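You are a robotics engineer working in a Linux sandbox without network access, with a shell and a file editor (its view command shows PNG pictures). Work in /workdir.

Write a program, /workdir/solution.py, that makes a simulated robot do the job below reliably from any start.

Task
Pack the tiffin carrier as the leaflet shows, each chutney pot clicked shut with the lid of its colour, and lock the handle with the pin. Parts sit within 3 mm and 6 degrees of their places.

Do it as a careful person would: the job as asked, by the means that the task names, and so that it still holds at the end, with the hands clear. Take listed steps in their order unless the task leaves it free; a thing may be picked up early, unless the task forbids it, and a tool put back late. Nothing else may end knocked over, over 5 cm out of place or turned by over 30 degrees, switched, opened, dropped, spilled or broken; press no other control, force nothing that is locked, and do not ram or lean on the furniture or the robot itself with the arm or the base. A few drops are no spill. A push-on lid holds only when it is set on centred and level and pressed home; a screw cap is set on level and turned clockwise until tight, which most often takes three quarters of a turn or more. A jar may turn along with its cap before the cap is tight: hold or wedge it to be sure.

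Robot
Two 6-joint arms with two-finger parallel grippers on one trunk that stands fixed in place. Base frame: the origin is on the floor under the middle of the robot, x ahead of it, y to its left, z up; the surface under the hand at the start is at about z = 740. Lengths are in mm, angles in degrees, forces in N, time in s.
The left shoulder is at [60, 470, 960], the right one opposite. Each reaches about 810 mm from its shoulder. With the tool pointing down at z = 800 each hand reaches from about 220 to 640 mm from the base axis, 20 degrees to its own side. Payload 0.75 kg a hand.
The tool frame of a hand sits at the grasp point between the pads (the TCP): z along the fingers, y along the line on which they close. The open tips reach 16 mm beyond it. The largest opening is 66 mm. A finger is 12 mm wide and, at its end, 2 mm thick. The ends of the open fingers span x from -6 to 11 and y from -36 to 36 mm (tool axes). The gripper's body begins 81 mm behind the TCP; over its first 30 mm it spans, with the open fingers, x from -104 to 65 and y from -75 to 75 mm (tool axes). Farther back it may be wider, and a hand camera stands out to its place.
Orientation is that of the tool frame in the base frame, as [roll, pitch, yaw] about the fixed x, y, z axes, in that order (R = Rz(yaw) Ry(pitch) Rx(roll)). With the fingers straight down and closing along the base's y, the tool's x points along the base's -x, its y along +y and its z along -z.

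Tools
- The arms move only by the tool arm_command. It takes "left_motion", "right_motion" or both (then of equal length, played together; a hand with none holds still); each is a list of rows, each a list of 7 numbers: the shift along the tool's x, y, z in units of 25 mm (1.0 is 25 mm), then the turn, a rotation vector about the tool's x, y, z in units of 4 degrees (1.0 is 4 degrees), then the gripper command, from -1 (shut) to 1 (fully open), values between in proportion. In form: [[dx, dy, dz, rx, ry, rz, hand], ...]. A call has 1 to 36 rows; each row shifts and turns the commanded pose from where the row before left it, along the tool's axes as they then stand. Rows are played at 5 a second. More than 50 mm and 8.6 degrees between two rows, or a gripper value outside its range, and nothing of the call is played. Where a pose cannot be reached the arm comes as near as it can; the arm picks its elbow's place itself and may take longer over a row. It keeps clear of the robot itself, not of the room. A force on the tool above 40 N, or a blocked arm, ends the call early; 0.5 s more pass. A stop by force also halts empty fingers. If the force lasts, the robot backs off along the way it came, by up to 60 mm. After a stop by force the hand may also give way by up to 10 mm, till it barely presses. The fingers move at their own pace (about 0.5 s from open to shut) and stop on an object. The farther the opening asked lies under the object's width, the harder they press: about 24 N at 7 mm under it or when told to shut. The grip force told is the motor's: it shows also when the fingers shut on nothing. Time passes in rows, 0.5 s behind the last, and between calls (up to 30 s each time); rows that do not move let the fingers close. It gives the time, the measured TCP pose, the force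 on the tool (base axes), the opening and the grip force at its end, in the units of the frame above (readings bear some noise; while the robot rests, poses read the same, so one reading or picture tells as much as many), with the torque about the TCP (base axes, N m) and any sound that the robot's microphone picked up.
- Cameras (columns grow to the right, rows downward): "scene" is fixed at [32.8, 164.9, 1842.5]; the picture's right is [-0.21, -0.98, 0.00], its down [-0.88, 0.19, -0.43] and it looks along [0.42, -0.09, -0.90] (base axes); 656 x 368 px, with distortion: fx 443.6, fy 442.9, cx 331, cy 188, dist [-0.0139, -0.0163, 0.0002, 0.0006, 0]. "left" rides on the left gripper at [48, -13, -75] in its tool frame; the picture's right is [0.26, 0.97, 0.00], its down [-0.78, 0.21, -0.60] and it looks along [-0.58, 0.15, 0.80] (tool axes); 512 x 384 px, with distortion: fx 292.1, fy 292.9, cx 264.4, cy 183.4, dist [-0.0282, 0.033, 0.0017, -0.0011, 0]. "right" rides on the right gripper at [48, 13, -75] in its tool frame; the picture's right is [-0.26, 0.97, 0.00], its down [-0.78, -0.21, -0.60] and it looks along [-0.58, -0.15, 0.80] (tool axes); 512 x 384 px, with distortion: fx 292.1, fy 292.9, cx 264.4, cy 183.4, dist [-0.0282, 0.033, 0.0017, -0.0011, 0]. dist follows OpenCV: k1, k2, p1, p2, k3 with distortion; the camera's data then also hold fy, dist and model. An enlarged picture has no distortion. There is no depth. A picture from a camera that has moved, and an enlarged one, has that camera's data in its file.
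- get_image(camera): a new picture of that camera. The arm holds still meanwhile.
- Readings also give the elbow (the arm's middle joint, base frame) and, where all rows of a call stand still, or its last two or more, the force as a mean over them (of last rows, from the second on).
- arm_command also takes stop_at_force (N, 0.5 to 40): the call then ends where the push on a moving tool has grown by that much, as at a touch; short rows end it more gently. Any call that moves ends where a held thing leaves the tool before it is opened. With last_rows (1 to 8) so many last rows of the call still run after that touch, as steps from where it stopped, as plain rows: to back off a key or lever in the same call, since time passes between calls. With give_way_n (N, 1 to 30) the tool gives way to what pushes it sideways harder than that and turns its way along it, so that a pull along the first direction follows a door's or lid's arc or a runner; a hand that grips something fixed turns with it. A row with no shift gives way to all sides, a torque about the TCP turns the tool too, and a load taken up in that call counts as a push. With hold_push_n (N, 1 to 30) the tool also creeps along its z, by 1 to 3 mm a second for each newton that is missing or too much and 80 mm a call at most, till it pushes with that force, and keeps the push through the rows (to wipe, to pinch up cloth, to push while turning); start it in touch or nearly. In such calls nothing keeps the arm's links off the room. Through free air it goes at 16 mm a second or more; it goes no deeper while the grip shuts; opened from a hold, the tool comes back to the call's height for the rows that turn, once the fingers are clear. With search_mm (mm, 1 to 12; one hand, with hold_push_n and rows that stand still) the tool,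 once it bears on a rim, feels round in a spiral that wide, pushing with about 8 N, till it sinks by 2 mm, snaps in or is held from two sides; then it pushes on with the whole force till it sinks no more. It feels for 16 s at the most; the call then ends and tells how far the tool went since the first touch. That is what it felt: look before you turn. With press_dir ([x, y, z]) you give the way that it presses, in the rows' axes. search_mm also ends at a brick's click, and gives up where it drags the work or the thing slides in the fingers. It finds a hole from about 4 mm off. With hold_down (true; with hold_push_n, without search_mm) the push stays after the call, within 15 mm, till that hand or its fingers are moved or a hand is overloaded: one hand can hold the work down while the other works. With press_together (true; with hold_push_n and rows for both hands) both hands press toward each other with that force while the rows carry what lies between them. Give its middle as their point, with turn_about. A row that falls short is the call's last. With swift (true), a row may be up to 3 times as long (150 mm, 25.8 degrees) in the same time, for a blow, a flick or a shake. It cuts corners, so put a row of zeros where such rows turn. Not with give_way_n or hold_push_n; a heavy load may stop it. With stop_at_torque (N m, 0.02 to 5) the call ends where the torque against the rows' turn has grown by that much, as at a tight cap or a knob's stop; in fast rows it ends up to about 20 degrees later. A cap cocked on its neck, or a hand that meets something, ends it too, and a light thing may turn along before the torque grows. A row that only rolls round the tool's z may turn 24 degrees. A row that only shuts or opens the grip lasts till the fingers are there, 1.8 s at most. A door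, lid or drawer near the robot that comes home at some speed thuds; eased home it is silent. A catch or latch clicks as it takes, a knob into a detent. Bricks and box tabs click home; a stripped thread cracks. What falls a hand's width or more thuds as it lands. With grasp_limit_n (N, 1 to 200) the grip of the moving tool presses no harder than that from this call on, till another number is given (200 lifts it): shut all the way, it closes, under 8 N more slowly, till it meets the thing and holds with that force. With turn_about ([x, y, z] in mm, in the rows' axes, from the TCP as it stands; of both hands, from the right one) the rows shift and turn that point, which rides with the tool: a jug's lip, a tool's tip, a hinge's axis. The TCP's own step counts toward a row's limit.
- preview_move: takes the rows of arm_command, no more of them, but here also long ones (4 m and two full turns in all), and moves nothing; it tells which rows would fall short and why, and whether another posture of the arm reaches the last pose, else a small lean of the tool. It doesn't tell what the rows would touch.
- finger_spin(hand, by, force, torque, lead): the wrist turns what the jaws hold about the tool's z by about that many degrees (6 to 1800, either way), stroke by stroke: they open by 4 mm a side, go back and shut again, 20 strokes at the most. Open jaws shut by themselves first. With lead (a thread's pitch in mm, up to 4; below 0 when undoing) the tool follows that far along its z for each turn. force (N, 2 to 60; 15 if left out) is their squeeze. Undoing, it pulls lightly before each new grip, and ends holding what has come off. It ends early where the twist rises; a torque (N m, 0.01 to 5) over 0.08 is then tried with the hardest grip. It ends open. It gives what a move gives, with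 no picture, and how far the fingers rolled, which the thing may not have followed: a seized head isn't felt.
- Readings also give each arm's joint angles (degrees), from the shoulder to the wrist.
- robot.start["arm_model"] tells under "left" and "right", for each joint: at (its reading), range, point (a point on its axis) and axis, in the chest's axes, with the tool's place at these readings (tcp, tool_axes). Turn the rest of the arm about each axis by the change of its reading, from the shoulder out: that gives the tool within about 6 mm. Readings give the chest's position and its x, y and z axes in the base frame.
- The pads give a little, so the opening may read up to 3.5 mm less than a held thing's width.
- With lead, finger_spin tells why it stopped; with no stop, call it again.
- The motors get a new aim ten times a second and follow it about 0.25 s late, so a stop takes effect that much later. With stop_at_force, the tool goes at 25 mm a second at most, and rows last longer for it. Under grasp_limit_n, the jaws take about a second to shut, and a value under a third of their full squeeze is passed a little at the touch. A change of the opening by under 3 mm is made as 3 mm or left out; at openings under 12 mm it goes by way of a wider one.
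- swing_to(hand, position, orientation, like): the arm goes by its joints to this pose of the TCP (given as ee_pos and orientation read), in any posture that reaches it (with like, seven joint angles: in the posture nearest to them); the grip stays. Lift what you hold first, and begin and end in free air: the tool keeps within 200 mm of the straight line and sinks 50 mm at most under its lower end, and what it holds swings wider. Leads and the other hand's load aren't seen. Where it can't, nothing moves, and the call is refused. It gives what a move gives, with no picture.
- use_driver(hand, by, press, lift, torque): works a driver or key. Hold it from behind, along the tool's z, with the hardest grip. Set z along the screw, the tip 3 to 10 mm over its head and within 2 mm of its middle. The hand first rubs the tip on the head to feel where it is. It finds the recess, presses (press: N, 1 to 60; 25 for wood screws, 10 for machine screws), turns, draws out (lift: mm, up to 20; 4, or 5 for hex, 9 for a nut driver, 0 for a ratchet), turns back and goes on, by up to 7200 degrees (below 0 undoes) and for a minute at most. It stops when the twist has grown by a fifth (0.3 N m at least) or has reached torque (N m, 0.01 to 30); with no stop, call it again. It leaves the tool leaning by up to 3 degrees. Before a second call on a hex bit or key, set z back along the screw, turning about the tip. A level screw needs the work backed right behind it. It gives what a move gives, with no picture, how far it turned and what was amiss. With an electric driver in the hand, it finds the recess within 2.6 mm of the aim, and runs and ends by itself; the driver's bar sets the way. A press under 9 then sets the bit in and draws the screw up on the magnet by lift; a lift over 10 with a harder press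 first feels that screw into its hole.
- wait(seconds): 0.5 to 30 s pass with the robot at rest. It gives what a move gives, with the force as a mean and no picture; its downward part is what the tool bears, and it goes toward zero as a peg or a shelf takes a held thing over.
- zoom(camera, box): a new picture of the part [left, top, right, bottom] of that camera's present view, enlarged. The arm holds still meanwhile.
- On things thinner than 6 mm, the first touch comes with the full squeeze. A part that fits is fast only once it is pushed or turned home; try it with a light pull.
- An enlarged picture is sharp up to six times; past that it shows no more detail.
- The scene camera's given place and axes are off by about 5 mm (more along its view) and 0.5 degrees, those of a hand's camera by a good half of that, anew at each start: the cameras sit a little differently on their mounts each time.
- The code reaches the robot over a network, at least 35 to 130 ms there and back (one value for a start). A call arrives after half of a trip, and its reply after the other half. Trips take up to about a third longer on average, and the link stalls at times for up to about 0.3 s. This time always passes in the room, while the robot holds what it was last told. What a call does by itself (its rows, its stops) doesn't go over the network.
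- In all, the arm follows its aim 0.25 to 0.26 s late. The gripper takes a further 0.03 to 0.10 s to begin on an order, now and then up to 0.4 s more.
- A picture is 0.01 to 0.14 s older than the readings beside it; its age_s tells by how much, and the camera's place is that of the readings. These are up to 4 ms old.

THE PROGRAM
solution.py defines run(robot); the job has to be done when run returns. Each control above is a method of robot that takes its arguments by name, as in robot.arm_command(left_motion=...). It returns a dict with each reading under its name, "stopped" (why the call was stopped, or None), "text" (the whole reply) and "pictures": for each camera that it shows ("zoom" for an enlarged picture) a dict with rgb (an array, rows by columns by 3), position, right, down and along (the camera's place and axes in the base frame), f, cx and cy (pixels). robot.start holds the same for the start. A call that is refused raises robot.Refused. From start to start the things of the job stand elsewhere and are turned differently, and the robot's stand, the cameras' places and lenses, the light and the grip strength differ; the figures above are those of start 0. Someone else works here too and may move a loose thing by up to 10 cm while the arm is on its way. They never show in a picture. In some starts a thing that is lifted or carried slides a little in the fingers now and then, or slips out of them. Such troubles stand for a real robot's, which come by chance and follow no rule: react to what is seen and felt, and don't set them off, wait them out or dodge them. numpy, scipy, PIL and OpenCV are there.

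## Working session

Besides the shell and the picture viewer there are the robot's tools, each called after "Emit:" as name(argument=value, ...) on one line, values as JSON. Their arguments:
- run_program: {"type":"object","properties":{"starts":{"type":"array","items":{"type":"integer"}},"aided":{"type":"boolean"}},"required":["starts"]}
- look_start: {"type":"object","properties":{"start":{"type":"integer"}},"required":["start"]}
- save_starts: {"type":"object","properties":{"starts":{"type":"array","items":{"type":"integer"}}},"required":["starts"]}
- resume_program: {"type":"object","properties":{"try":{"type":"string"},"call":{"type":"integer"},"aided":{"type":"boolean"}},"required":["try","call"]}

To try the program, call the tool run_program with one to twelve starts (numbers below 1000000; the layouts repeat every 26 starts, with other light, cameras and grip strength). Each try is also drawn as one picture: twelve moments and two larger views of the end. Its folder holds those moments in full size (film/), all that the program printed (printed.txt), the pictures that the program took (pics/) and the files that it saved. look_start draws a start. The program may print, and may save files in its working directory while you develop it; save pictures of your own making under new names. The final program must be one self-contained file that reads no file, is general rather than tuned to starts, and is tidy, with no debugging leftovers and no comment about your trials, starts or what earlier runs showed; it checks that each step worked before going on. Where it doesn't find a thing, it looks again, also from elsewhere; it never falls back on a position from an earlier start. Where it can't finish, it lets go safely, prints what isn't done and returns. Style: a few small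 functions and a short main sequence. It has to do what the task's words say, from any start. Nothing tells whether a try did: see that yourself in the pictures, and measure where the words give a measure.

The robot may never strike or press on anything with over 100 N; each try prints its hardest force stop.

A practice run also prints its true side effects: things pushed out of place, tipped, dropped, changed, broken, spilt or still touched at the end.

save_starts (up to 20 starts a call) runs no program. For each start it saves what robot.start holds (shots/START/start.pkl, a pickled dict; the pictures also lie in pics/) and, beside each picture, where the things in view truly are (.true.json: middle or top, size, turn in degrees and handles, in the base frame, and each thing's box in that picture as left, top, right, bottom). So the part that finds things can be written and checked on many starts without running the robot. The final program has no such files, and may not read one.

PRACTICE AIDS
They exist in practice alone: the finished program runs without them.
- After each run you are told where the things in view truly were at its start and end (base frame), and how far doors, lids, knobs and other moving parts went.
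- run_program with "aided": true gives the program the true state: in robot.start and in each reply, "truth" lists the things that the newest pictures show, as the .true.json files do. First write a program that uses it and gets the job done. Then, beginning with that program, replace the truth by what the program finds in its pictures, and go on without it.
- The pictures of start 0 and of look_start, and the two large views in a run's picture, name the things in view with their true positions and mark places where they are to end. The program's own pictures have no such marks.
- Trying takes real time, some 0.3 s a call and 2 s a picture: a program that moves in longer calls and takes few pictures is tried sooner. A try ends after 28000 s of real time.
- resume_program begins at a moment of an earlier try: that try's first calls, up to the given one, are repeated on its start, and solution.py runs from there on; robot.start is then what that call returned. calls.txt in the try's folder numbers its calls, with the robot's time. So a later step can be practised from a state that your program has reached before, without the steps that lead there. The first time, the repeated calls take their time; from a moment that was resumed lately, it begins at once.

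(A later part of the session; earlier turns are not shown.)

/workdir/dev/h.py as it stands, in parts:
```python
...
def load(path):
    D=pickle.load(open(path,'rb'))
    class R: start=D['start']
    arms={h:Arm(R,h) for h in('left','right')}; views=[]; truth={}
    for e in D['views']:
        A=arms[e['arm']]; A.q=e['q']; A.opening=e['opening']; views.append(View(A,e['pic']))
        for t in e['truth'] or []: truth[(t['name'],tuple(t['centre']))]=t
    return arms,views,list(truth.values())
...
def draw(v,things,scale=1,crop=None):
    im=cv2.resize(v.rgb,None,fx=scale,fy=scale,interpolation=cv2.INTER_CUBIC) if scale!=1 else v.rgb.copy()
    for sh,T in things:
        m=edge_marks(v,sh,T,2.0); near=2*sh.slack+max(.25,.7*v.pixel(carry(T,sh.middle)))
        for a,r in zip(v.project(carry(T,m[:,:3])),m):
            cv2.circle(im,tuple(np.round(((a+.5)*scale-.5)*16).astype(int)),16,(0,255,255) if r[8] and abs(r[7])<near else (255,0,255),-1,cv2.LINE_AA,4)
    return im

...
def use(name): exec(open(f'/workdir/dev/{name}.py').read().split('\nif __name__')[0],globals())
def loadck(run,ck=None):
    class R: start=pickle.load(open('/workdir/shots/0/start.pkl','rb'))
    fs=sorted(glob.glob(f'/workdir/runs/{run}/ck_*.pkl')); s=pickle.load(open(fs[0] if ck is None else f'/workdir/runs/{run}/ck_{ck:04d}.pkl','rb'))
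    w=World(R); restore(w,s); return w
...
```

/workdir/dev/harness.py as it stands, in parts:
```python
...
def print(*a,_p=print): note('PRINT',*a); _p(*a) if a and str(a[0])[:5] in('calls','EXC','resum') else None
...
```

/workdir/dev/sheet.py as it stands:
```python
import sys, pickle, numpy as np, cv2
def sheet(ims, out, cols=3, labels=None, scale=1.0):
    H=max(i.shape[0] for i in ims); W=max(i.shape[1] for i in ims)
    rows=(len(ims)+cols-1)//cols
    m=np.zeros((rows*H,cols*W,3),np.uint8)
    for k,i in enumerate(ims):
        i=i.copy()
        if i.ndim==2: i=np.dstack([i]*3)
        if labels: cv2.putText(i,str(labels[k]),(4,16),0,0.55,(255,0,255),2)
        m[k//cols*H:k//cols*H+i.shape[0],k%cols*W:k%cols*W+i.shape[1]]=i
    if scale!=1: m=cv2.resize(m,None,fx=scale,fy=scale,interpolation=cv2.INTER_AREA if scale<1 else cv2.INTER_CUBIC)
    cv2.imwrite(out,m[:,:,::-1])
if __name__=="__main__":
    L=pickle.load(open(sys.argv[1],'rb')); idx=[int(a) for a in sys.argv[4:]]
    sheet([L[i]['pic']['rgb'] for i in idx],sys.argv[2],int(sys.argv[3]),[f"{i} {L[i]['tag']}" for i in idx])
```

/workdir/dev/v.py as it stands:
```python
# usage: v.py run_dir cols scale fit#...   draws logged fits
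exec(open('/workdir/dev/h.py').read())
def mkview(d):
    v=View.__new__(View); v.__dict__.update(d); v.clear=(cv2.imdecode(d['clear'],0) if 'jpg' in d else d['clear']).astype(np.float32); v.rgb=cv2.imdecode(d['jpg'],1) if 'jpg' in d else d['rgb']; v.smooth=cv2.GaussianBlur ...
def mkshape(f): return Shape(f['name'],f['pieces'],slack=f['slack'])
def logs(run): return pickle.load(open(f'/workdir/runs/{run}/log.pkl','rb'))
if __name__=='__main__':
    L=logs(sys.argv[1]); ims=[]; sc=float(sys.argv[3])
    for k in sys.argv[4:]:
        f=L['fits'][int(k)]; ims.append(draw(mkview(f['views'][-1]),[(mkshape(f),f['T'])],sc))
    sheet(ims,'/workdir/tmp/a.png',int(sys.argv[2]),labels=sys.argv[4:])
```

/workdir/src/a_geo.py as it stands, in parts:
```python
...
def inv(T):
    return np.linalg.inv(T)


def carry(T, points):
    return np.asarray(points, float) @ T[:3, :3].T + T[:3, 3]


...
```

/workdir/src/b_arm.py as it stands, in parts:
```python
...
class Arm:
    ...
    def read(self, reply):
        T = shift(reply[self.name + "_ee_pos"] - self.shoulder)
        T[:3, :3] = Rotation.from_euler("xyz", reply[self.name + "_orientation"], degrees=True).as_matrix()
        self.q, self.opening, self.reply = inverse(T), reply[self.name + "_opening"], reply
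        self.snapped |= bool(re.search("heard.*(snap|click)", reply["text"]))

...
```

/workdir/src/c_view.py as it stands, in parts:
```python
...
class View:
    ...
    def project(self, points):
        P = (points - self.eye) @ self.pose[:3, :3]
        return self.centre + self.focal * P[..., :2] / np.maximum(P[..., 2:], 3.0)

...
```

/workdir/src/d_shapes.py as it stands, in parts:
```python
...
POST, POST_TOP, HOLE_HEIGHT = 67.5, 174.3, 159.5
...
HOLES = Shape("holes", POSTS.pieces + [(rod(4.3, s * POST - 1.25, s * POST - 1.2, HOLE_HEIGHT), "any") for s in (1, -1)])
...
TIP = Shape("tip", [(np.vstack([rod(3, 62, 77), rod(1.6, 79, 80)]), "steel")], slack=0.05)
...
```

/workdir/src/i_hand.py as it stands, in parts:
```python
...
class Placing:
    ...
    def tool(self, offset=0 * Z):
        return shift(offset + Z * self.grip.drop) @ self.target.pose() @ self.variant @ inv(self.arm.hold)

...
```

```bash
cd /workdir; cat dev/v2.py; cat dev/pz.py; cat dev/h.py
```

```text
# usage: v2.py cols scale run:fit[:0]...
exec(open('/workdir/dev/v.py').read().split('\nif __name__')[0])
ims=[];C={}
for k in sys.argv[3:]:
    r,i,*z=k.split(':'); L=C.setdefault(r,None) or logs(r); C[r]=L; f=L['fits'][int(i)]
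    ims.append(draw(mkview(f['views'][-1]),[(mkshape(f),f['T0' if z else 'T'])],float(sys.argv[2])))
sheet(ims,'/workdir/tmp/a.png',int(sys.argv[1]),labels=[a[4:] for a in sys.argv[3:]])
# usage: pz.py cols run:from:to ...   zoom pictures by call number
import sys,cv2,glob; sys.path.insert(0,'/workdir/dev')
from sheet import sheet
ims=[];lab=[]
for a in sys.argv[2:]:
    r,lo,hi=a.split(':')
    fs=sorted(glob.glob(f'/workdir/runs/{r}/pics/*_zoom.png'),key=lambda f:int(f.split('/')[-1].split('_')[0]))
    zs=[int(l.split()[0]) for l in open(f'/workdir/runs/{r}/calls.txt') if 'zoom' in l]
    for f,z in zip(fs,zs[len(zs)-len(fs):]):
        if int(lo)<=z<=int(hi): ims.append(cv2.resize(cv2.imread(f)[:,:,::-1],(400,300))); lab.append(f'{r[-3:]} {z}')
sheet(ims,'/workdir/tmp/a.png',int(sys.argv[1]),lab)
# development helpers
import sys,pickle,time,glob,os; sys.path.insert(0,'/workdir/dev')
for _f in sorted(glob.glob('/workdir/src/[a-y]_*.py')): exec(compile(open(_f).read(),_f,'exec'))
from sheet import sheet
np.set_printoptions(suppress=True,precision=2,linewidth=220)
def load(path):
    D=pickle.load(open(path,'rb'))
    class R: start=D['start']
    arms={h:Arm(R,h) for h in('left','right')}; views=[]; truth={}
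    for e in D['views']:
        A=arms[e['arm']]; A.q=e['q']; A.opening=e['opening']; views.append(View(A,e['pic']))
        for t in e['truth'] or []: truth[(t['name'],tuple(t['centre']))]=t
    return arms,views,list(truth.values())
def ortho(v,T,w,h,s,grid=10,img=None):
    Xg,Yg=np.meshgrid(np.arange(-w*s,w*s)/s,-np.arange(-h*s,h*s)/s); uv=v.project(carry(T,np.dstack([Xg,Yg,0*Xg]))).astype(np.float32)
    im=cv2.remap(v.rgb if img is None else img,uv[...,0],uv[...,1],cv2.INTER_CUBIC)
    return gridded(im,w,h,s,grid) if grid else im
def gridded(im,w,h,s,grid):
    im=np.ascontiguousarray(im.astype(np.uint8)); ov=im.copy()
    for k in range(-int(w//grid),int(w//grid)+1):
        x=int(round((k*grid+w)*s)); cv2.line(ov,(x,0),(x,im.shape[0]),(0,255,255) if k else (255,0,0)); cv2.putText(im,str(k*grid),(x+1,im.shape[0]-4),0,0.35,(255,255,0))
    for k in range(-int(h//grid),int(h//grid)+1):
        y=int(round((h-k*grid)*s)); cv2.line(ov,(0,y),(im.shape[1],y),(0,255,255) if k else (255,0,0)); cv2.putText(im,str(k*grid),(1,y-2),0,0.35,(255,255,0))
    return cv2.addWeighted(im,0.7,ov,0.3,0)
def loadc(st,run='012'):
    arms,V,truth=load(f'/workdir/runs/{run}_start{st}/survey.pkl'); c,P=pickle.load(open(f'/workdir/runs/{run}_start{st}/cal.pkl','rb'))
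    for a,x in zip(arms.values(),c): a.calibration=x
    for v in V: v.place()
    return arms,V,truth,P

def draw(v,things,scale=1,crop=None):
    im=cv2.resize(v.rgb,None,fx=scale,fy=scale,interpolation=cv2.INTER_CUBIC) if scale!=1 else v.rgb.copy()
    for sh,T in things:
        m=edge_marks(v,sh,T,2.0); near=2*sh.slack+max(.25,.7*v.pixel(carry(T,sh.middle)))
        for a,r in zip(v.project(carry(T,m[:,:3])),m):
            cv2.circle(im,tuple(np.round(((a+.5)*scale-.5)*16).astype(int)),16,(0,255,255) if r[8] and abs(r[7])<near else (255,0,255),-1,cv2.LINE_AA,4)
    return im

def loadw(st,run='012'):
    D=pickle.load(open(f'/workdir/runs/{run}_start{st}/survey.pkl','rb'))
    class R: start=D['start']
    w=World(R); restore(w,pickle.load(open(f'/workdir/runs/{run}_start{st}/world.pkl','rb'))); return w
def state(w): return dict(cal=[a.calibration for a in w.arms],things=[(t.pose,t.packed) for t in w.things],clutter=w.clutter,ground=w.ground)
def restore(w,s):
    for a,c in zip(w.arms,s['cal']): a.calibration=c
    for t,(p,k) in zip(w.things,s["things"]): t.pose,t.packed=p,k or t.shape is CARRIER
    w.clutter,w.ground=s['clutter'],s['ground']
def topmap(w,s=0.5):
    im=np.full((int(760*s),int(1440*s),3),255,np.uint8); px=lambda p:(int((800-p[1])*s),int((920-p[0])*s))
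    for p in w.ground: cv2.circle(im,px(p),1,(240,220,190),-1)
    O=w.obstacles()
    for p in O[np.argsort(O[:,2])]:
        c=cv2.applyColorMap(np.uint8([[np.clip((p[2]+p[3]-740)*1.3,0,255)]]),cv2.COLORMAP_JET)[0,0][::-1].tolist()
        cv2.circle(im,px(p),max(1,int(p[3]*s)),c,-1)
    return im
def use(name): exec(open(f'/workdir/dev/{name}.py').read().split('\nif __name__')[0],globals())
def loadck(run,ck=None):
    class R: start=pickle.load(open('/workdir/shots/0/start.pkl','rb'))
    fs=sorted(glob.glob(f'/workdir/runs/{run}/ck_*.pkl')); s=pickle.load(open(fs[0] if ck is None else f'/workdir/runs/{run}/ck_{ck:04d}.pkl','rb'))
    w=World(R); restore(w,s); return w
def layout(st):
    return loadck({3:'022_start3',6:'022_start6',7:'022_start7',9:'022_start9',12:'022_start12'}[st]) if st in(3,6,7,9,12) else loadw(st) if st<13 else loadck(sorted(glob.glob(f'/workdir/runs/*_start{st}'))[0].split('/')[-1])
import json
def resurvey(run):
    """world with the checkpoint's calibration and the survey's views rebuilt from the saved pictures"""
    w=loadck(run); V=[]
    for k,f in enumerate(sorted(glob.glob(f'/workdir/runs/{run}/pics/*_zoom.png'))[:32]):
        j=json.load(open(f[:-3]+'json')); arm=w.arms[k//16]
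        C=frame(j['position'],j['along'],j['right']); T=C@inv(arm.mount); T[:3,3]-=arm.shoulder
        arm.q=inverse(T); arm.opening=66.0; V.append(View(arm,dict(rgb=np.ascontiguousarray(cv2.imread(f)[:,:,::-1]),f=j['f'],cx=j['cx'],cy=j['cy'])))
    return w,V
def views_at(run,w,a,b):
    M=pickle.load(open(f'/workdir/runs/{run}/log.pkl','rb'))['moves']
    fs=sorted(glob.glob(f'/workdir/runs/{run}/pics/*_zoom.png'),key=lambda f:int(f.split('/')[-1].split('_')[0]))
    zs=[int(l.split()[0]) for l in open(f'/workdir/runs/{run}/calls.txt') if 'zoom' in l]; V=[]
    for f,z in zip(fs,zs[len(zs)-len(fs):]):
        if a<=z<=b:
            m=[m for m in M if m['n']<z][-1]; arm=w.arms[m['side']<0]; arm.q=m['q']; arm.opening=66.; j=json.load(open(f[:-3]+'json'))
            V.append(View(arm,dict(rgb=np.ascontiguousarray(cv2.imread(f)[:,:,::-1]),f=j['f'],cx=j['cx'],cy=j['cy'])))
    return V
```

```bash
cd /workdir; grep -n -E "holes|thread_pin| tip " runs/032_start137/notes.txt | cut -c1-110 | head -40; python3 dev/v2.py 3 1 032_start135:386 032_start135:397 032_start135:380 032_start135:389 032_start135:400 032_start135:406
```

```text
768:[1102]   fit#521 tip hand 0.80 [-0.  0.  0.] [ 0.   0.  -0.1]
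769:[1109]   fit#522 holes  0.32 [0.6 0.  0.2] [ 0. -0. -0.]
770:[1109]   fit#523 holes  0.59 [-0.4  0.  -0.2] [ 0. -0. -0.]
771:[1109]   fit#524 holes  0.61 [ 0.1 -0.  -0.1] [ 0.  -0.   0.8]
772:[1109]   fit#525 holes  0.42 [ 0.  -0.  -0.1] [ 0.  -0.   0.1]
773:[1109]   fit#526 holes  0.43 [-0.4  0.  -0.2] [ 0.  -0.  -0.2]
774:[1112]   thread_pin 0 yaw 92.28 [[0.8, 0.2, -0.3], [1.5, -0.3, 1.3], [0.0, -0.8, 1.1], [0.7, 0.7, 2.2], [-
778:[1118]   fit#530 tip hand 0.77 [0. 0. 0.] [-0.  -0.1 -0.1]
780:[1121]   fit#532 tip hand 0.68 [ 0. -0.  0.] [ 0.  -0.3 -0. ]
781:[1128]   fit#533 holes  0.27 [-0.1  0.   0.4] [-0.  -0.  -0.1]
782:[1128]   fit#534 holes  0.55 [-0.4 -0.   0.4] [-0.  -0.   0.3]
783:[1128]   fit#535 holes  0.63 [0.7 0.  0.5] [-0.  -0.   0.6]
784:[1128]   fit#536 holes  0.44 [0.2 0.  0.4] [-0.   0.  -0.1]
785:[1128]   fit#537 holes  0.41 [0.5 0.  0.5] [-0.   0.  -0.2]
786:[1134]   thread_pin 0 yaw 91.47 [[-0.6, -0.9, 0.9], [1.7, -0.2, 1.2], [0.1, 0.3, -0.1], [0.0, -0.9, -1.1],
790:[1140]   fit#541 tip hand 0.81 [-0. -0. -0.] [ 0.  -0.1 -0.1]
791:[1146]   fit#542 holes  0.50 [-1.3  0.   0.1] [-0.  -0.  -0.1]
792:[1146]   fit#543 holes  0.54 [-0.1  0.1  0.2] [-0.  -0.   0.3]
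793:[1146]   fit#544 holes  0.60 [ 1.  -0.   0.3] [-0.  -0.   0.5]
794:[1146]   fit#545 holes  0.42 [ 0.2 -0.   0. ] [-0.  -0.   0.1]
795:[1146]   fit#546 holes  0.33 [0.5 0.  0. ] [-0.  -0.  -0.3]
796:[1152]   thread_pin 0 yaw 91.53 [[0.4, 0.2, 1.7], [0.4, 1.7, 0.5], [0.3, 0.0, 1.1], [-0.2, 0.6, 0.5], [-1.
800:[1158]   fit#550 tip hand 0.83 [ 0. -0.  0.] [-0.  -0.  -0.1]
802:[1161]   fit#552 tip hand 0.57 [-0.  0.  0.] [ 0. -0.  0.]
803:[1167]   fit#553 holes  0.51 [-0.8 -0.   0. ] [-0.  -0.  -0.5]
804:[1167]   fit#554 holes  0.75 [-0.6  0.   0. ] [-0.  -0.   0.4]
805:[1167]   fit#555 holes  0.49 [0.6 0.  0.1] [-0.  -0.   0.2]
806:[1167]   fit#556 holes  0.47 [ 0.1 -0.   0.1] [-0.  -0.  -0.2]
807:[1167]   fit#557 holes  0.38 [ 0.3  0.  -0.1] [-0.  -0.  -0.2]
808:[1180]   thread_pin 2 yaw 91.49 [[0.3, 0.0, -0.4], [-0.0, -0.1, -0.0], [0.5, -1.0, -0.7], [-0.7, -1.7, -0.
```

View /workdir/tmp/a.png

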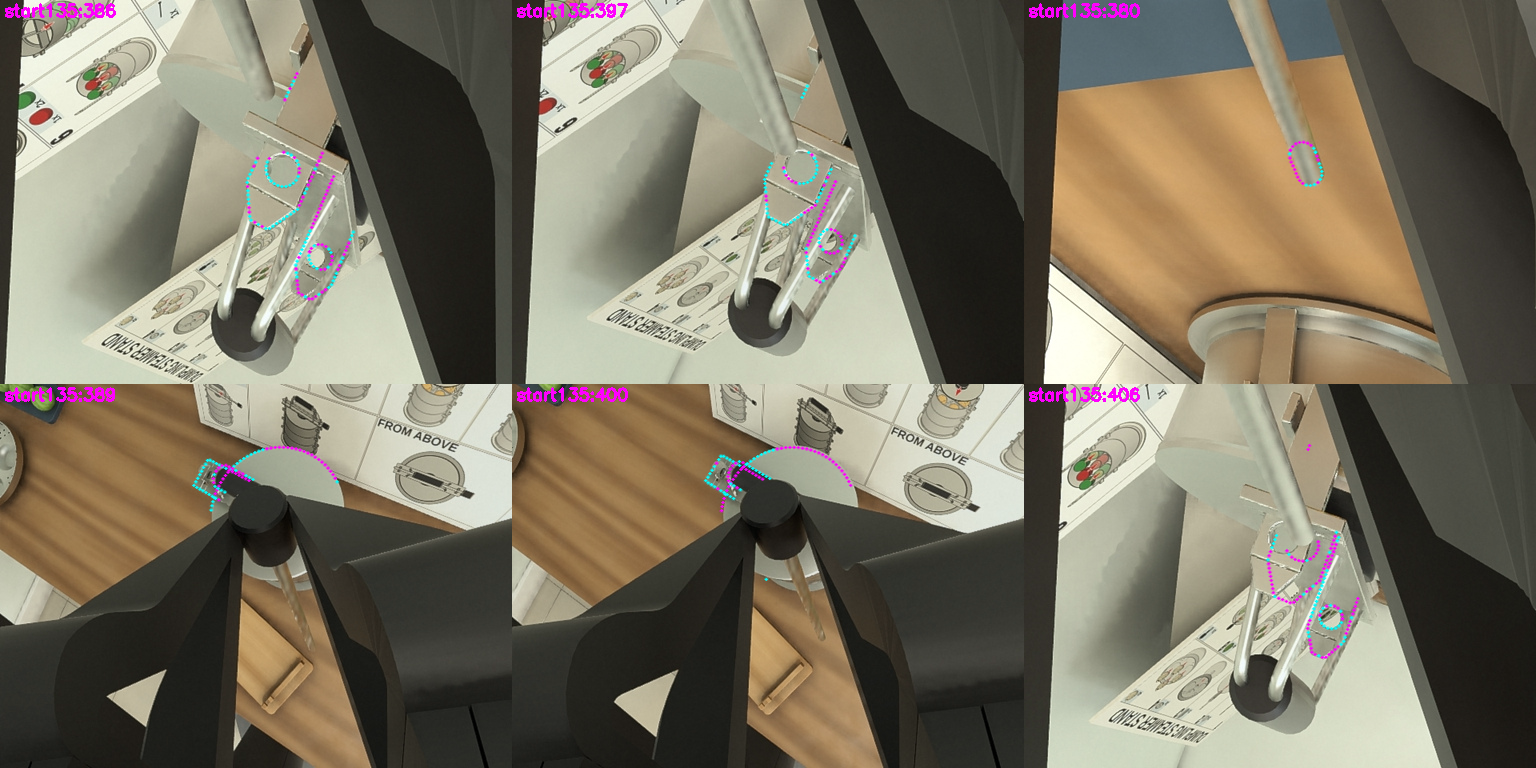

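```bash
cd /workdir; cat > dev/t90.py <<'EOF'
from h import *
use('v')
run=sys.argv[1]; L=logs(run); cks=sorted(glob.glob(f'/workdir/runs/{run}/ck_*.pkl'))
ck=[f for f in cks if pickle.load(open(f,'rb'))['tag']=='holding pin'][0]; n0=int(ck[-8:-4]); w=loadck(run,n0); s=pickle.load(open(ck,'rb'))
k=[i for i,d in enumerate(s['arms']) if d['load'] is not None][0]; arm=w.arms[k]; hold=s['arms'][k]['hold']; C=w.carrier.pose
np.set_printoptions(precision=1)
for m in L['moves']:
    if int(sys.argv[2])<=m['n']<=int(sys.argv[3]) and m['load']:
        f=lambda q:carry(inv(C)@arm.tool(q)@hold,[80,0,0])-[0,0,159.5]
        g=lambda q:carry(inv(C)@arm.tool(q)@hold,[-91,0,0])-[0,0,159.5]
        print(m['n'],'wish',f(m['wish']),'tip',f(m['q']),'head',g(m['q']),'dq',m['wish']-m['q'],'F',np.array(m['force'])@C[:3,:3])
EOF
cd dev; python3 t90.py 032_start135 1025 1033; echo;  python3 t90.py 032_start135 1052 1062; echo; python3 t90.py 032_start130 1048 1055;  echo; python3 t90.py 032_start137 1108 1113;echo; python3 t90.py 032_start137 1168 1181
```

```text
Traceback (most recent call last):
  File "/workdir/dev/t90.py", line 3, in <module>
    run=sys.argv[1]; L=logs(run); cks=sorted(glob.glob(f'/workdir/runs/{run}/ck_*.pkl'))
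                       ^^^^
NameError: name 'logs' is not defined
Traceback (most recent call last):
  File "/workdir/dev/t90.py", line 3, in <module>
    run=sys.argv[1]; L=logs(run); cks=sorted(glob.glob(f'/workdir/runs/{run}/ck_*.pkl'))
                       ^^^^
NameError: name 'logs' is not defined
Traceback (most recent call last):
  File "/workdir/dev/t90.py", line 3, in <module>
    run=sys.argv[1]; L=logs(run); cks=sorted(glob.glob(f'/workdir/runs/{run}/ck_*.pkl'))
                       ^^^^
NameError: name 'logs' is not defined
Traceback (most recent call last):
  File "/workdir/dev/t90.py", line 3, in <module>
    run=sys.argv[1]; L=logs(run); cks=sorted(glob.glob(f'/workdir/runs/{run}/ck_*.pkl'))
                       ^^^^
NameError: name 'logs' is not defined
Traceback (most recent call last):
  File "/workdir/dev/t90.py", line 3, in <module>
    run=sys.argv[1]; L=logs(run); cks=sorted(glob.glob(f'/workdir/runs/{run}/ck_*.pkl'))
                       ^^^^
NameError: name 'logs' is not defined
```

```bash
cd /workdir/dev; cat v.py; sed -i "s/^use('v')/exec(open('\/workdir\/dev\/v.py').read().split('\\\\nif __name__')[0])/" t90.py; python3 t90.py 032_start135 1025 1033; echo;  python3 t90.py 032_start135 1052 1062; echo; python3 t90.py 032_start130 1048 1055;  echo; python3 t90.py 032_start137 1108 1113;echo; python3 t90.py 032_start137 1168 1181
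```

```text
# usage: v.py run_dir cols scale fit#...   draws logged fits
exec(open('/workdir/dev/h.py').read())
def mkview(d):
    v=View.__new__(View); v.__dict__.update(d); v.clear=(cv2.imdecode(d['clear'],0) if 'jpg' in d else d['clear']).astype(np.float32); v.rgb=cv2.imdecode(d['jpg'],1) if 'jpg' in d else d['rgb']; v.smooth=cv2.GaussianBlur(v.rgb.astype(np.float32),(0,0),0.7)*d.get('tint',np.float32(1)); return v
def mkshape(f): return Shape(f['name'],f['pieces'],slack=f['slack'])
def logs(run): return pickle.load(open(f'/workdir/runs/{run}/log.pkl','rb'))
if __name__=='__main__':
    L=logs(sys.argv[1]); ims=[]; sc=float(sys.argv[3])
    for k in sys.argv[4:]:
        f=L['fits'][int(k)]; ims.append(draw(mkview(f['views'][-1]),[(mkshape(f),f['T'])],sc))
    sheet(ims,'/workdir/tmp/a.png',int(sys.argv[2]),labels=sys.argv[4:])
1025 wish [-88.4   6.3   5.3] tip [-88.6   6.5   3.7] head [-259.4    1.7   -2.4] dq [-0.  -0.1 -0.1  0.3  0.1 -0.4] F [ 1.2 -0.8 -0.2]
1026 wish [-88.4   6.3   5.3] tip [-88.4   7.3   3.6] head [-259.3    2.1   -2.2] dq [-0.1 -0.1 -0.1 -0.1 -0.1  0.1] F [ 1.6 -1.4 -0.4]
1027 wish [-88.4   6.3   5.3] tip [-89.3   5.4   4.4] head [-260.2    0.6   -1.7] dq [ 0.1 -0.1 -0.1  0.2  0.1 -0.2] F [-0.1 -0.  -1. ]
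1029 wish [-83.4   8.6   6.6] tip [-82.9  10.4   5.5] head [-253.6    2.9   -0.2] dq [-0.1 -0.   0.  -0.5 -0.2  0.7] F [-0.2  0.4 -2.3]
1030 wish [-83.4   8.6   6.6] tip [-82.9   8.3   7.2] head [-253.6    1.2    0.8] dq [ 0.1 -0.1  0.2 -0.4 -0.   0.5] F [ 0.2  0.2 -2. ]
1031 wish [-83.4   8.6   6.6] tip [-83.5   8.2   6.6] head [-254.2    1.5    0.1] dq [ 0.  -0.  -0.1  0.3  0.2 -0.3] F [-0.6 -0.  -1.4]
1032 wish [-64.4   8.6   6.1] tip [-67.8   5.    6.1] head [-238.6   -0.4    0.2] dq [ 0.3  0.2 -0.3  0.9  0.  -0.9] F [-1.5  1.  -1.4]
1033 wish [-90.4   8.6   6.1] tip [-89.4   8.1   7. ] head [-260.1    1.1    0.5] dq [-0.1 -0.1  0.1  0.5  0.1 -0.5] F [ 2.8 -2.1 -1.8]

1052 wish [-85.4  18.6  22.9] tip [-85.7  18.5  21.9] head [-254.5    1.     1.3] dq [ 0.  -0.   0.   0.1 -0.1 -0.1] F [-2.7  3.1 -2. ]
1053 wish [-85.4  18.6  22.9] tip [-84.9  17.   24.3] head [-253.6   -0.3    2.4] dq [ 0.1 -0.1  0.1 -0.1  0.3 -0.1] F [-0.6  0.4 -2.1]
1054 wish [-85.4  18.6  22.9] tip [-85.7  18.   22.7] head [-254.5    0.7    1.7] dq [ 0.  -0.  -0.1  0.5  0.1 -0.5] F [-0.9 -0.3 -1.1]
1055 wish [-66.4  18.7  22.4] tip [-66.8  17.9  22.5] head [-235.6    0.1    1.5] dq [ 0.1 -0.  -0.1  0.3  0.2 -0.2] F [ 0.  -0.2 -1.1]
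1056 wish [-53.4  18.7  22.4] tip [-54.1  17.3  22.6] head [-222.9    0.1    1.7] dq [ 0.1  0.  -0.   0.6  0.1 -0.6] F [-0.1  0.3 -0.9]
1057 wish [-12.4  18.8  22.4] tip [-12.2  19.   23.5] head [-180.9    1.     2.7] dq [-0.   0.1  0.1  0.  -0.1  0.2] F [-2.7  2.1 -1.4]
1058 wish [27.6 19.  22.4] tip [29.  19.6 24.5] head [-139.7    1.4    3.2] dq [-0.1  0.   0.3 -0.3 -0.1  0.4] F [-1.   1.3 -1.4]
1059 wish [56.6 19.1 22.4] tip [57.7 20.3 24. ] head [-111.1    2.1    3.4] dq [-0.1  0.   0.4 -0.4 -0.5  0.5] F [-7.4  6.1 -1.8]
1060 wish [56.6 19.1 22.4] tip [58.3 20.1 24.6] head [-110.4    1.7    3.4] dq [-0.1 -0.   0.4 -0.2 -0.2  0.3] F [ 0.3  0.5 -0.4]
1061 wish [68.6 19.1 22.4] tip [61.9 12.  19.7] head [-107.3   -5.8    2.5] dq [ 0.8  0.1  0.3  0.1 -0.9  1.4] F [-9.2  4.4 -0.8]
1062 wish [52.6 19.1 22.4] tip [51.7 12.6 21.9] head [-117.1   -3.2    0.1] dq [ 0.4 -0.5  0.5  0.1  0.1 -0.5] F [ 1.6 -2.8 -1.2]

1049 wish [-82.6  -3.4  -1.5] tip [-83.4  -2.4  -1.3] head [-254.4   -0.5   -0.6] dq [ 0.1  0.2 -0.2 -0.5 -0.1  0.4] F [-1.2  1.4  0.4]
1050 wish [-82.6  -3.4  -1.5] tip [-82.4  -3.3  -0.5] head [-253.4   -1.7    0.4] dq [ 0.   0.1  0.1 -0.1 -0.1  0.3] F [-0.3  0.3 -0.7]
1051 wish [-82.6  -3.4  -1.5] tip [-83.   -2.6  -2.5] head [-254.    -1.3   -1.5] dq [ 0.1 -0.1  0.  -0.6 -0.   0.8] F [-2.5  2.6 -1.7]
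1052 wish [-82.6  -3.4  -1.5] tip [-84.   -5.2  -2.5] head [-254.9   -2.7   -1.1] dq [ 0.1 -0.1  0.1  0.6 -0.1 -0.4] F [-0.9  0.3 -0.9]
1053 wish [-82.6  -3.4  -1.5] tip [-82.7  -3.3  -2. ] head [-253.7   -1.5   -1.1] dq [ 0.  -0.  -0.  -0.   0.   0.1] F [-1.3  1.6 -1.6]
1054 wish [-63.6  -3.4  -2. ] tip [-76.1 -12.3  -7.4] head [-247.    -7.6   -4.4] dq [ 1.4 -0.1 -0.2 -0.4 -0.4  0.9] F [-4.8  2.7 -1.2]
1055 wish [-89.6  -3.4  -2. ] tip [-88.1  -2.9  -4.4] head [-259.1   -1.6   -3.4] dq [-0.2 -0.3  0.   0.6  0.4 -0.5] F [ 1.9 -2.3 -1.4]

1108 wish [-88.1  -0.4  -0.8] tip [-88.4  -0.3  -1.3] head [-259.4   -0.3   -0.3] dq [-0.  -0.   0.1  0.2 -0.2  0. ] F [ 1.2 -2.3 -0.2]
1110 wish [-83.1   0.6  -0.4] tip [-83.   -0.    1.9] head [-254.    -2.1    1.5] dq [ 0.1  0.1  0.1 -0.4 -0.1  0.4] F [-1.8  2.6 -1.2]
1111 wish [-83.1   0.6  -0.4] tip [-83.2   0.4  -1.1] head [-254.2   -1.4   -0.3] dq [-0.  -0.1  0.1  0.2 -0.2 -0.2] F [ 0.4 -0.5 -1.3]
1112 wish [-64.1   0.6  -0.9] tip [-76.2  -8.1  -5.8] head [-247.2   -9.    -2.3] dq [ 1.3 -0.1 -0.   0.5 -0.4  0.9] F [-4.   0.1  0.3]
1113 wish [-90.1   0.6  -0.9] tip [-89.5   1.   -2.5] head [-260.5   -1.7   -1.8] dq [-0.1 -0.2  0.   0.2  0.2  0. ] F [ 2.2 -1.9 -1.3]

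1168 wish [-83.2  -0.7   5.2] tip [-82.8   0.    6.9] head [-253.7   -1.7    2.2] dq [-0.1  0.2  0.1  0.  -0.3  0. ] F [ 1.6 -1.6 -0.3]
1169 wish [-83.2  -0.7   5.2] tip [-83.7  -0.4   6.9] head [-254.6   -1.8    1.3] dq [ 0.1  0.2 -0.2 -0.4  0.2  0.4] F [ 0.4  1.8 -1.2]
1170 wish [-83.2  -0.7   5.2] tip [-84.4  -1.8   5.1] head [-255.4   -2.9    0.7] dq [ 0.1  0.   0.   0.2 -0.1 -0.1] F [ 1.3 -1.4 -1.2]
1171 wish [-83.2  -0.7   5.2] tip [-82.4  -0.1   5.7] head [-253.3   -1.9    0.7] dq [-0.1  0.   0.  -0.1  0.   0.1] F [ 1.8 -0.3 -0.9]
1172 wish [-83.2  -0.7   5.2] tip [-83.5  -1.2   5.4] head [-254.5   -2.1    0.8] dq [ 0.   0.   0.1  0.  -0.3 -0.2] F [-0.3  1.4 -3. ]
1173 wish [-64.2  -0.8   4.7] tip [-64.2  -0.6   4.3] head [-235.1   -2.2   -0.1] dq [-0.1  0.  -0.1  0.4  0.1 -0.2] F [ 2.6 -3.1 -0.7]
1174 wish [-51.2  -0.9   4.7] tip [-51.7   0.4   5.1] head [-222.7   -1.3    0.6] dq [-0.   0.2 -0.1 -0.1 -0.2  0.2] F [-1.8  3.3 -2.3]
1175 wish [-10.2  -1.2   4.8] tip [-9.5  0.9  5.4] head [-180.4   -0.9    0.1] dq [-0.1  0.2 -0.3 -0.3  0.2  0.1] F [-0.1  0.6 -1.3]
1176 wish [29.8  0.2  4.8] tip [30.6  2.   7.3] head [-140.3    0.1    1.8] dq [-0.1  0.3 -0.2 -0.3  0.1  0.2] F [-3.8  3.9 -2.4]
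1177 wish [58.8  1.3  4.9] tip [58.6  2.1  7.3] head [-112.3    0.3    2.3] dq [ 0.   0.2 -0.  -0.1 -0.2  0.2] F [-6.9  5.6 -2.5]
1178 wish [58.8  1.3  4.9] tip [59.2  0.8  6.6] head [-111.7   -0.9    1.7] dq [ 0.   0.   0.2  0.1 -0.   0.1] F [ 3.4 -1.8  0.6]
1179 wish [70.8  1.2  4.9] tip [70.2  0.6  5.1] head [-100.8   -0.4    0.4] dq [-0.   0.1 -0.2  0.2  0.1 -0.2] F [ 0.   0.5 -1.1]
1180 wish [80.3  1.1  4.9] tip [79.9  1.6  6.8] head [-91.    0.2   1.9] dq [ 0.   0.2 -0.  -0.1 -0.2  0.1] F [-6.8  6.7 -3.4]
```

```bash
cd /workdir/dev; cat > t91.py <<'EOF'
# hole views with the pin's predicted outline
exec(open('/workdir/dev/v.py').read().split('\nif __name__')[0])
import re
def attempts(run):
    L=logs(run); F=L['fits']; out=[]
    res=[(int(re.match(r'\[(\d+)\]',n)[1]),int(n.split()[2])) for n in L['notes'] if 'thread_pin' in n]
    for n in sorted({f['n'] for f in F if f['name']=='holes'}):
        hs=[f for f in F if f['n']==n and f['name']=='holes']; best=max(hs,key=lambda f:f['share'])
        tip=[f for f in F if f['n']<n and f['name']=='tip'][-1]; hold=inv(tip['views'][0]['tool'])@tip['T']
        r=[k for m,k in res if m>n]
        out.append(dict(n=n,view=best['views'][0],C=best['T'],C0=hs[2]['T0'],share=best['share'],hold=hold,res=r[0] if r else -1,tip=tip))
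    return out
if __name__=='__main__':
    ims=[];lab=[]
    for a in sys.argv[1:]:
        run,*ks=a.split(':')
        for k,A in enumerate(attempts(run)):
            if ks and str(k) not in ks: continue
            v=mkview(A['view']); v.clear[:]=1; P=v.tool@A['hold']
            im=draw(v,[(HOLES,A['C']),(TIP,P)],2); c=(v.project(carry(A['C'],[-POST,0,HOLE_HEIGHT]))*2).astype(int)
            im=cv2.getRectSubPix(im,(380,460),(float(c[0]),float(c[1])-10)); ims.append(im); lab.append(f"{run[-3:]}:{k} res{A['res']} {A['share']:.2f}")
    sheet(ims,'/workdir/tmp/a.png',4,labels=lab)
EOF
python3 t91.py 032_start137 032_start130:0:1:2:4
```

```text
(no output)
```

View /workdir/tmp/a.png

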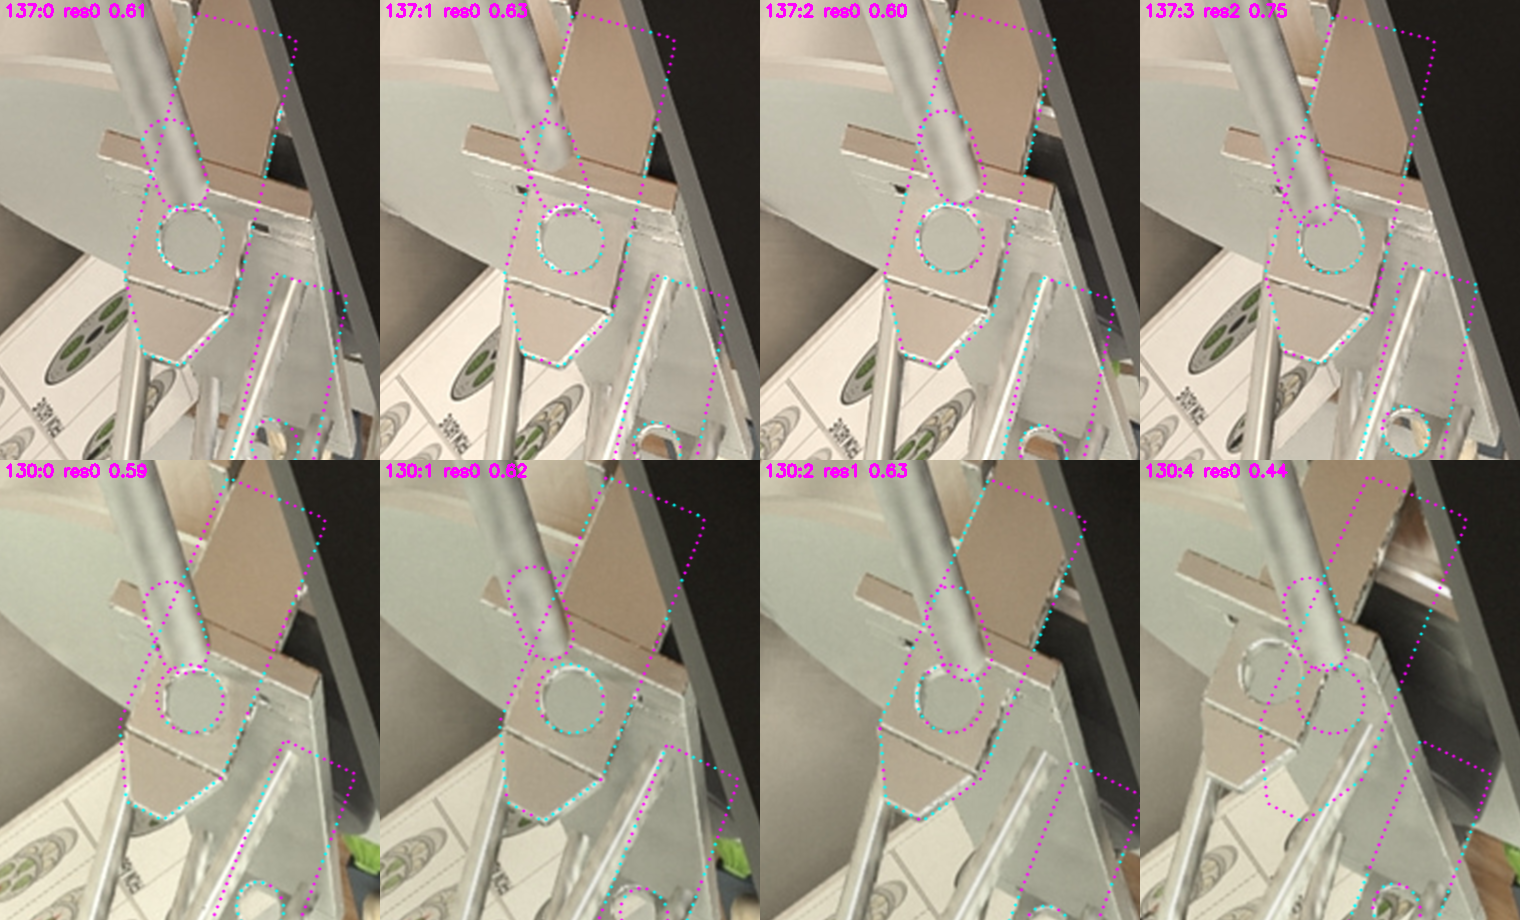

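```bash
cd /workdir; grep -n -E "PLAN|SEEN|PRINT|FOUND|SLIDE|press|SOUND|lower" runs/032_start134/notes.txt | awk '/PLAN green lid/{f=1} f' | cut -c1-230 | head -60; grep -i -E "stop" runs/032_start134/calls.txt | head
```

```text
383:[573] PLAN green lid left 0.53 l35 t0 d0 [501.6 -50.7 740.5] -> [350. 214. 740.]
389:[593]   SOUND heard: thud []
390:[594] PRINT the left arm stopped: stopped in row 29 (left hand): the held thing left the tool; the commanded pose is now the measured one
394:[603] FOUND green lid [366.5 201.4 739.5] [([524.0, 134.0, 805.0], 0), ([527.0, 58.0, 805.0], 0)]
399:[612] PLAN green lid left 0.55 l5 t0 d0 [366.5 201.4 739.5] -> [521.6 140.  812.7]
471:[636]   lower calls 3 [ 1.9 -0.7  4.2]
477:[642] SEEN green lid [-0.6 -2.1  1.5] [0. 0. 0.] 0.81 misfit 0.89 in carrier [38.3 -3.6] [([40.0, 2.0, 65.0], '', 0)]
479:[652]   press 14 False [-1.2 -0.9 -0.1]
480:[656]   press 22 False [-1.1 -0.3  0.5]
481:[663]   press 29 False [-1.9  0.  -2.7]
482:[671] PRINT the left arm stopped: stopped in row 9 (left hand): the force on the tool passed its limit at 40 N (the readings are from after the stop); the commanded pose is now the measured one
487:[682] FOUND green lid [523.7 140.4 819.6] [([524.0, 135.0, 805.0], 0), ([527.0, 58.0, 805.0], 0)]
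492:[691] PLAN green lid left 0.59 l10 t0 d0 [522.8 140.  819. ] -> [521.5 139.8 812. ]
564:[716]   lower calls 4 [ 0.2 -1.1  6.2]
570:[722] SEEN green lid [-0.9 -0.5  1.8] [0. 0. 0.] 0.76 misfit 0.51 in carrier [38. -2.] [([40.0, 1.0, 65.0], '', 0)]
572:[735]   press 14 False [-0.9  0.3 -0.3]
573:[743]   press 22 False [-0.4  1.   0.5]
574:[749]   press 29 False [-1.1  0.8 -2.5]
575:[752]   press 35 False [-0.7  0.8 -1. ]
576:[752] PRINT the green lid does not click shut
581:[763] FOUND green lid [520.6 142.  817.2] [([524.0, 135.0, 805.0], 0), ([528.0, 58.0, 805.0], 0)]
586:[772] PLAN green lid left 0.74 l10 t0 d0 [520.1 142.  816.9] -> [521.9 140.2 812.4]
658:[802]   lower calls 7 [ 0.6 -0.9  5.3]
664:[808] SEEN green lid [-0.5  0.8  1.3] [0. 0. 0.] 0.70 misfit 0.39 in carrier [38.4 -0.7] [([40.0, 1.0, 65.0], '', 0)]
666:[820]   press 14 False [-0.5  0.3 -1. ]
667:[826]   press 22 False [-1.4 -0.2 -2.2]
668:[829]   press 29 False [-1.6  0.3 -2. ]
669:[833]   press 35 False [-0.7  1.1  0.2]
670:[833] PRINT the green lid does not click shut
675:[844] FOUND green lid [519.3 141.4 817.5] [([524.0, 135.0, 805.0], 0), ([528.0, 58.0, 805.0], 0)]
680:[853] PLAN green lid left 0.63 l10 t0 d0 [518.7 141.  817.4] -> [521.7 140.2 812.6]
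752:[876]   lower calls 3 [ 0.2 -0.6  4.6]
758:[882] SEEN green lid [-1.  -0.5  1.3] [0. 0. 0.] 0.81 misfit 0.44 in carrier [38.  -2.1] [([40.0, 2.0, 65.0], '', 0)]
760:[894]   press 14 False [-0.2  0.2 -0.5]
761:[900]   press 22 False [-2.2  0.7 -5.6]
762:[906]   press 29 False [-0.8  0.6 -2.9]
763:[913]   press 35 False [-1.6  0.7  0. ]
764:[913] PRINT the green lid does not click shut
769:[924] FOUND green lid [524.2 141.2 817.8] [([524.0, 135.0, 805.0], 0), ([527.0, 59.0, 805.0], 0)]
774:[933] PLAN green lid left 0.80 l10 t0 d0 [523.6 141.  816.9] -> [521.9 140.2 812. ]
777:[945] PRINT something is in the way at the green lid
782:[956] FOUND green lid [523.4 140.9 819.6] [([524.0, 135.0, 805.0], 0), ([528.0, 58.0, 805.0], 0)]
787:[965] PLAN green lid left 0.78 l10 t0 d0 [522.1 141.8 820.2] -> [522.2 140.3 812.8]
790:[975] PRINT something is in the way at the green lid
797:[1055] FOUND green lid [574.8 597.  752.4] [([527.0, 134.0, 805.0], 0), ([528.0, 58.0, 805.0], 0)]
802:[1064] PLAN green lid right 0.28 l-25 t0 d0 [575.3 -56.2 740.1] -> [350. -86. 740.]
812:[1092] PLAN green lid left 0.62 l10 t0 d0 [352.  -84.1 740.8] -> [524.1 140.1 812.9]
882:[1115] PRINT the green lid sits badly in the hand
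888:[1135] FOUND green lid [351.3 -83.4 740.7] [([527.0, 134.0, 805.0], 0), ([528.0, 58.0, 805.0], 0)]
893:[1145] PLAN green lid left 0.57 l10 t0 d0 [351.3 -83.4 740.7] -> [523.9 140.4 812.5]
965:[1171]   lower calls 4 [ 0.7 -0.2  5.9]
971:[1177] SEEN green lid [ 0.4 -1.2  2.2] [0. 0. 0.] 0.70 misfit 0.63 in carrier [40.  -2.3] [([41.0, 1.0, 65.0], '', 0)]
973:[1187]   press 14 False [-1.6  0.4 -4. ]
974:[1193]   SOUND heard: snap []
975:[1193]   press 22 True [-1.9  1.  -2.4]
980:[1198] SEEN green lid [-0.5  2.2 -1.9] [0. 0. 0.] 0.76 misfit 0.94 in carrier [39.2  1.1] [([41.0, 2.0, 65.0], '', 0)]
982:[1199] PLAN green lid left 2.48 l15 t0 d0 [574.8 597.  752.4] -> [525.3  62.8 813.1]
1174:[1226]   lower calls 6 [ 1.  -0.9  6.9]
1180:[1232] SEEN green lid [ 0.2 -0.9  2.6] [0. 0. 0.] 0.64 misfit 0.75 in carrier [-36.7   0. ] [([-39.0, -1.0, 65.0], '', 0)]
1182:[1248]   press 14 False [-0.1  0.4 -1.2]
```

```bash
cd /workdir; sed -n '383,480p' runs/032_start134/notes.txt | grep -v "green lid hand" | cut -c1-170 | head -40; sed -n '1182,1220p' runs/032_start134/notes.txt | grep -v "green lid hand" | cut -c1-200; python3 dev/pz.py 5 032_start134:585:683 032_start134:1172:1269
```

```text
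[573] PLAN green lid left 0.53 l35 t0 d0 [501.6 -50.7 740.5] -> [350. 214. 740.]
[588]   jaws 0.00 -> 36.00 F 8.90 miss [ 0.9  0.3 -2.3] [ 0.2  0.3 -3.2]
[592] checkpoint holding green lid t 1735.70
[593]   SOUND heard: thud []
[594] PRINT the left arm stopped: stopped in row 29 (left hand): the held thing left the tool; the commanded pose is now the measured one
[596]   jaws 66.00 -> 66.00 F 0.10 miss [-1.   2.5 -3.2] [-0.1  2.  -2.8]
[599]   jaws 66.00 -> 66.00 F 0.10 miss [-1.6  0.1 -0.2] [-1.7  0.1 -0.3]
[602]   jaws 66.00 -> 66.00 F 0.10 miss [-0.3 -0.4 -0.5] [-0.4 -0.6 -0.5]
[603] FOUND green lid [366.5 201.4 739.5] [([524.0, 134.0, 805.0], 0), ([527.0, 58.0, 805.0], 0)]
[605]   jaws 66.00 -> 66.00 F 0.00 miss [-0.4  0.6 -1. ] [-0.4  0.6 -1.1]
[608]   jaws 66.00 -> 66.00 F 0.00 miss [-0.4 -0.5 -2.8] [-0.7 -0.1 -3.6]
[611]   jaws 66.00 -> 66.00 F 0.00 miss [-0.4 -1.7 -1.6] [-0.6 -1.7 -1.6]
[612]   fit#270 three-well tin  0.57 [-1.9  0.9 -0.4] [ 0.  0. -0.]
[612] PLAN green lid left 0.55 l5 t0 d0 [366.5 201.4 739.5] -> [521.6 140.  812.7]
[623]   jaws 0.00 -> 36.50 F 8.80 miss [0.7 0.2 0.9] [-0.1  0.7  0.6]
[627] checkpoint holding green lid t 1811.20
[631]   fit#275 three-well tin  0.50 [ 0.6 -0.3 -0.2] [0.  0.  0.2]
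[631]   fit#276 green pot  0.43 [-0.4 -0.2 -0. ] [0. 0. 0.]
[633]   fit#338 three-well tin  0.59 [ 1.2 -0.8 -0.4] [ 0.   0.  -0.1]
[633]   fit#339 green pot  0.57 [0. 0. 0.] [0. 0. 0.]
[636]   lower calls 3 [ 1.9 -0.7  4.2]
[637]   jaws 40.50 -> 40.80 F 0.20 miss [-3.2  1.7 -8.6] [-2.9  1.5 -8.1]
[641]   jaws 66.00 -> 65.80 F 0.00 miss [-0.2  1.6  0.9] [-0.4  1.1  0.9]
[642]   fit#340 three-well tin  0.60 [-1.1  1.2  0.4] [ 0.   0.  -0.3]
[642]   fit#341 green lid  0.81 [ 2.  -0.5  1.2] [ 0.3 -0.2  0. ]
[642]   fit#342 green lid  0.81 [ 0.1 -0.   0.3] [0. 0. 0.]
[642] SEEN green lid [-0.6 -2.1  1.5] [0. 0. 0.] 0.81 misfit 0.89 in carrier [38.3 -3.6] [([40.0, 2.0, 65.0], '', 0)]
[643]   jaws 0.00 -> 0.00 F 19.30 miss [-0.4  1.1  0.9] [0.3 0.8 0.8]
[652]   press 14 False [-1.2 -0.9 -0.1]
[656]   press 22 False [-1.1 -0.3  0.5]
[1248]   press 14 False [-0.1  0.4 -1.2]
[1251]   press 22 False [-1.3  0.9 -1.9]
[1259]   press 29 False [-1.9  1.8 -1.4]
[1267] PRINT the left arm stopped: stopped in row 8 (left hand): the force on the tool passed its limit at 42 N (the readings are from after the stop); the commanded pose is now the measured one
[1269] PRINT EXC the green lid could not be packed
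```

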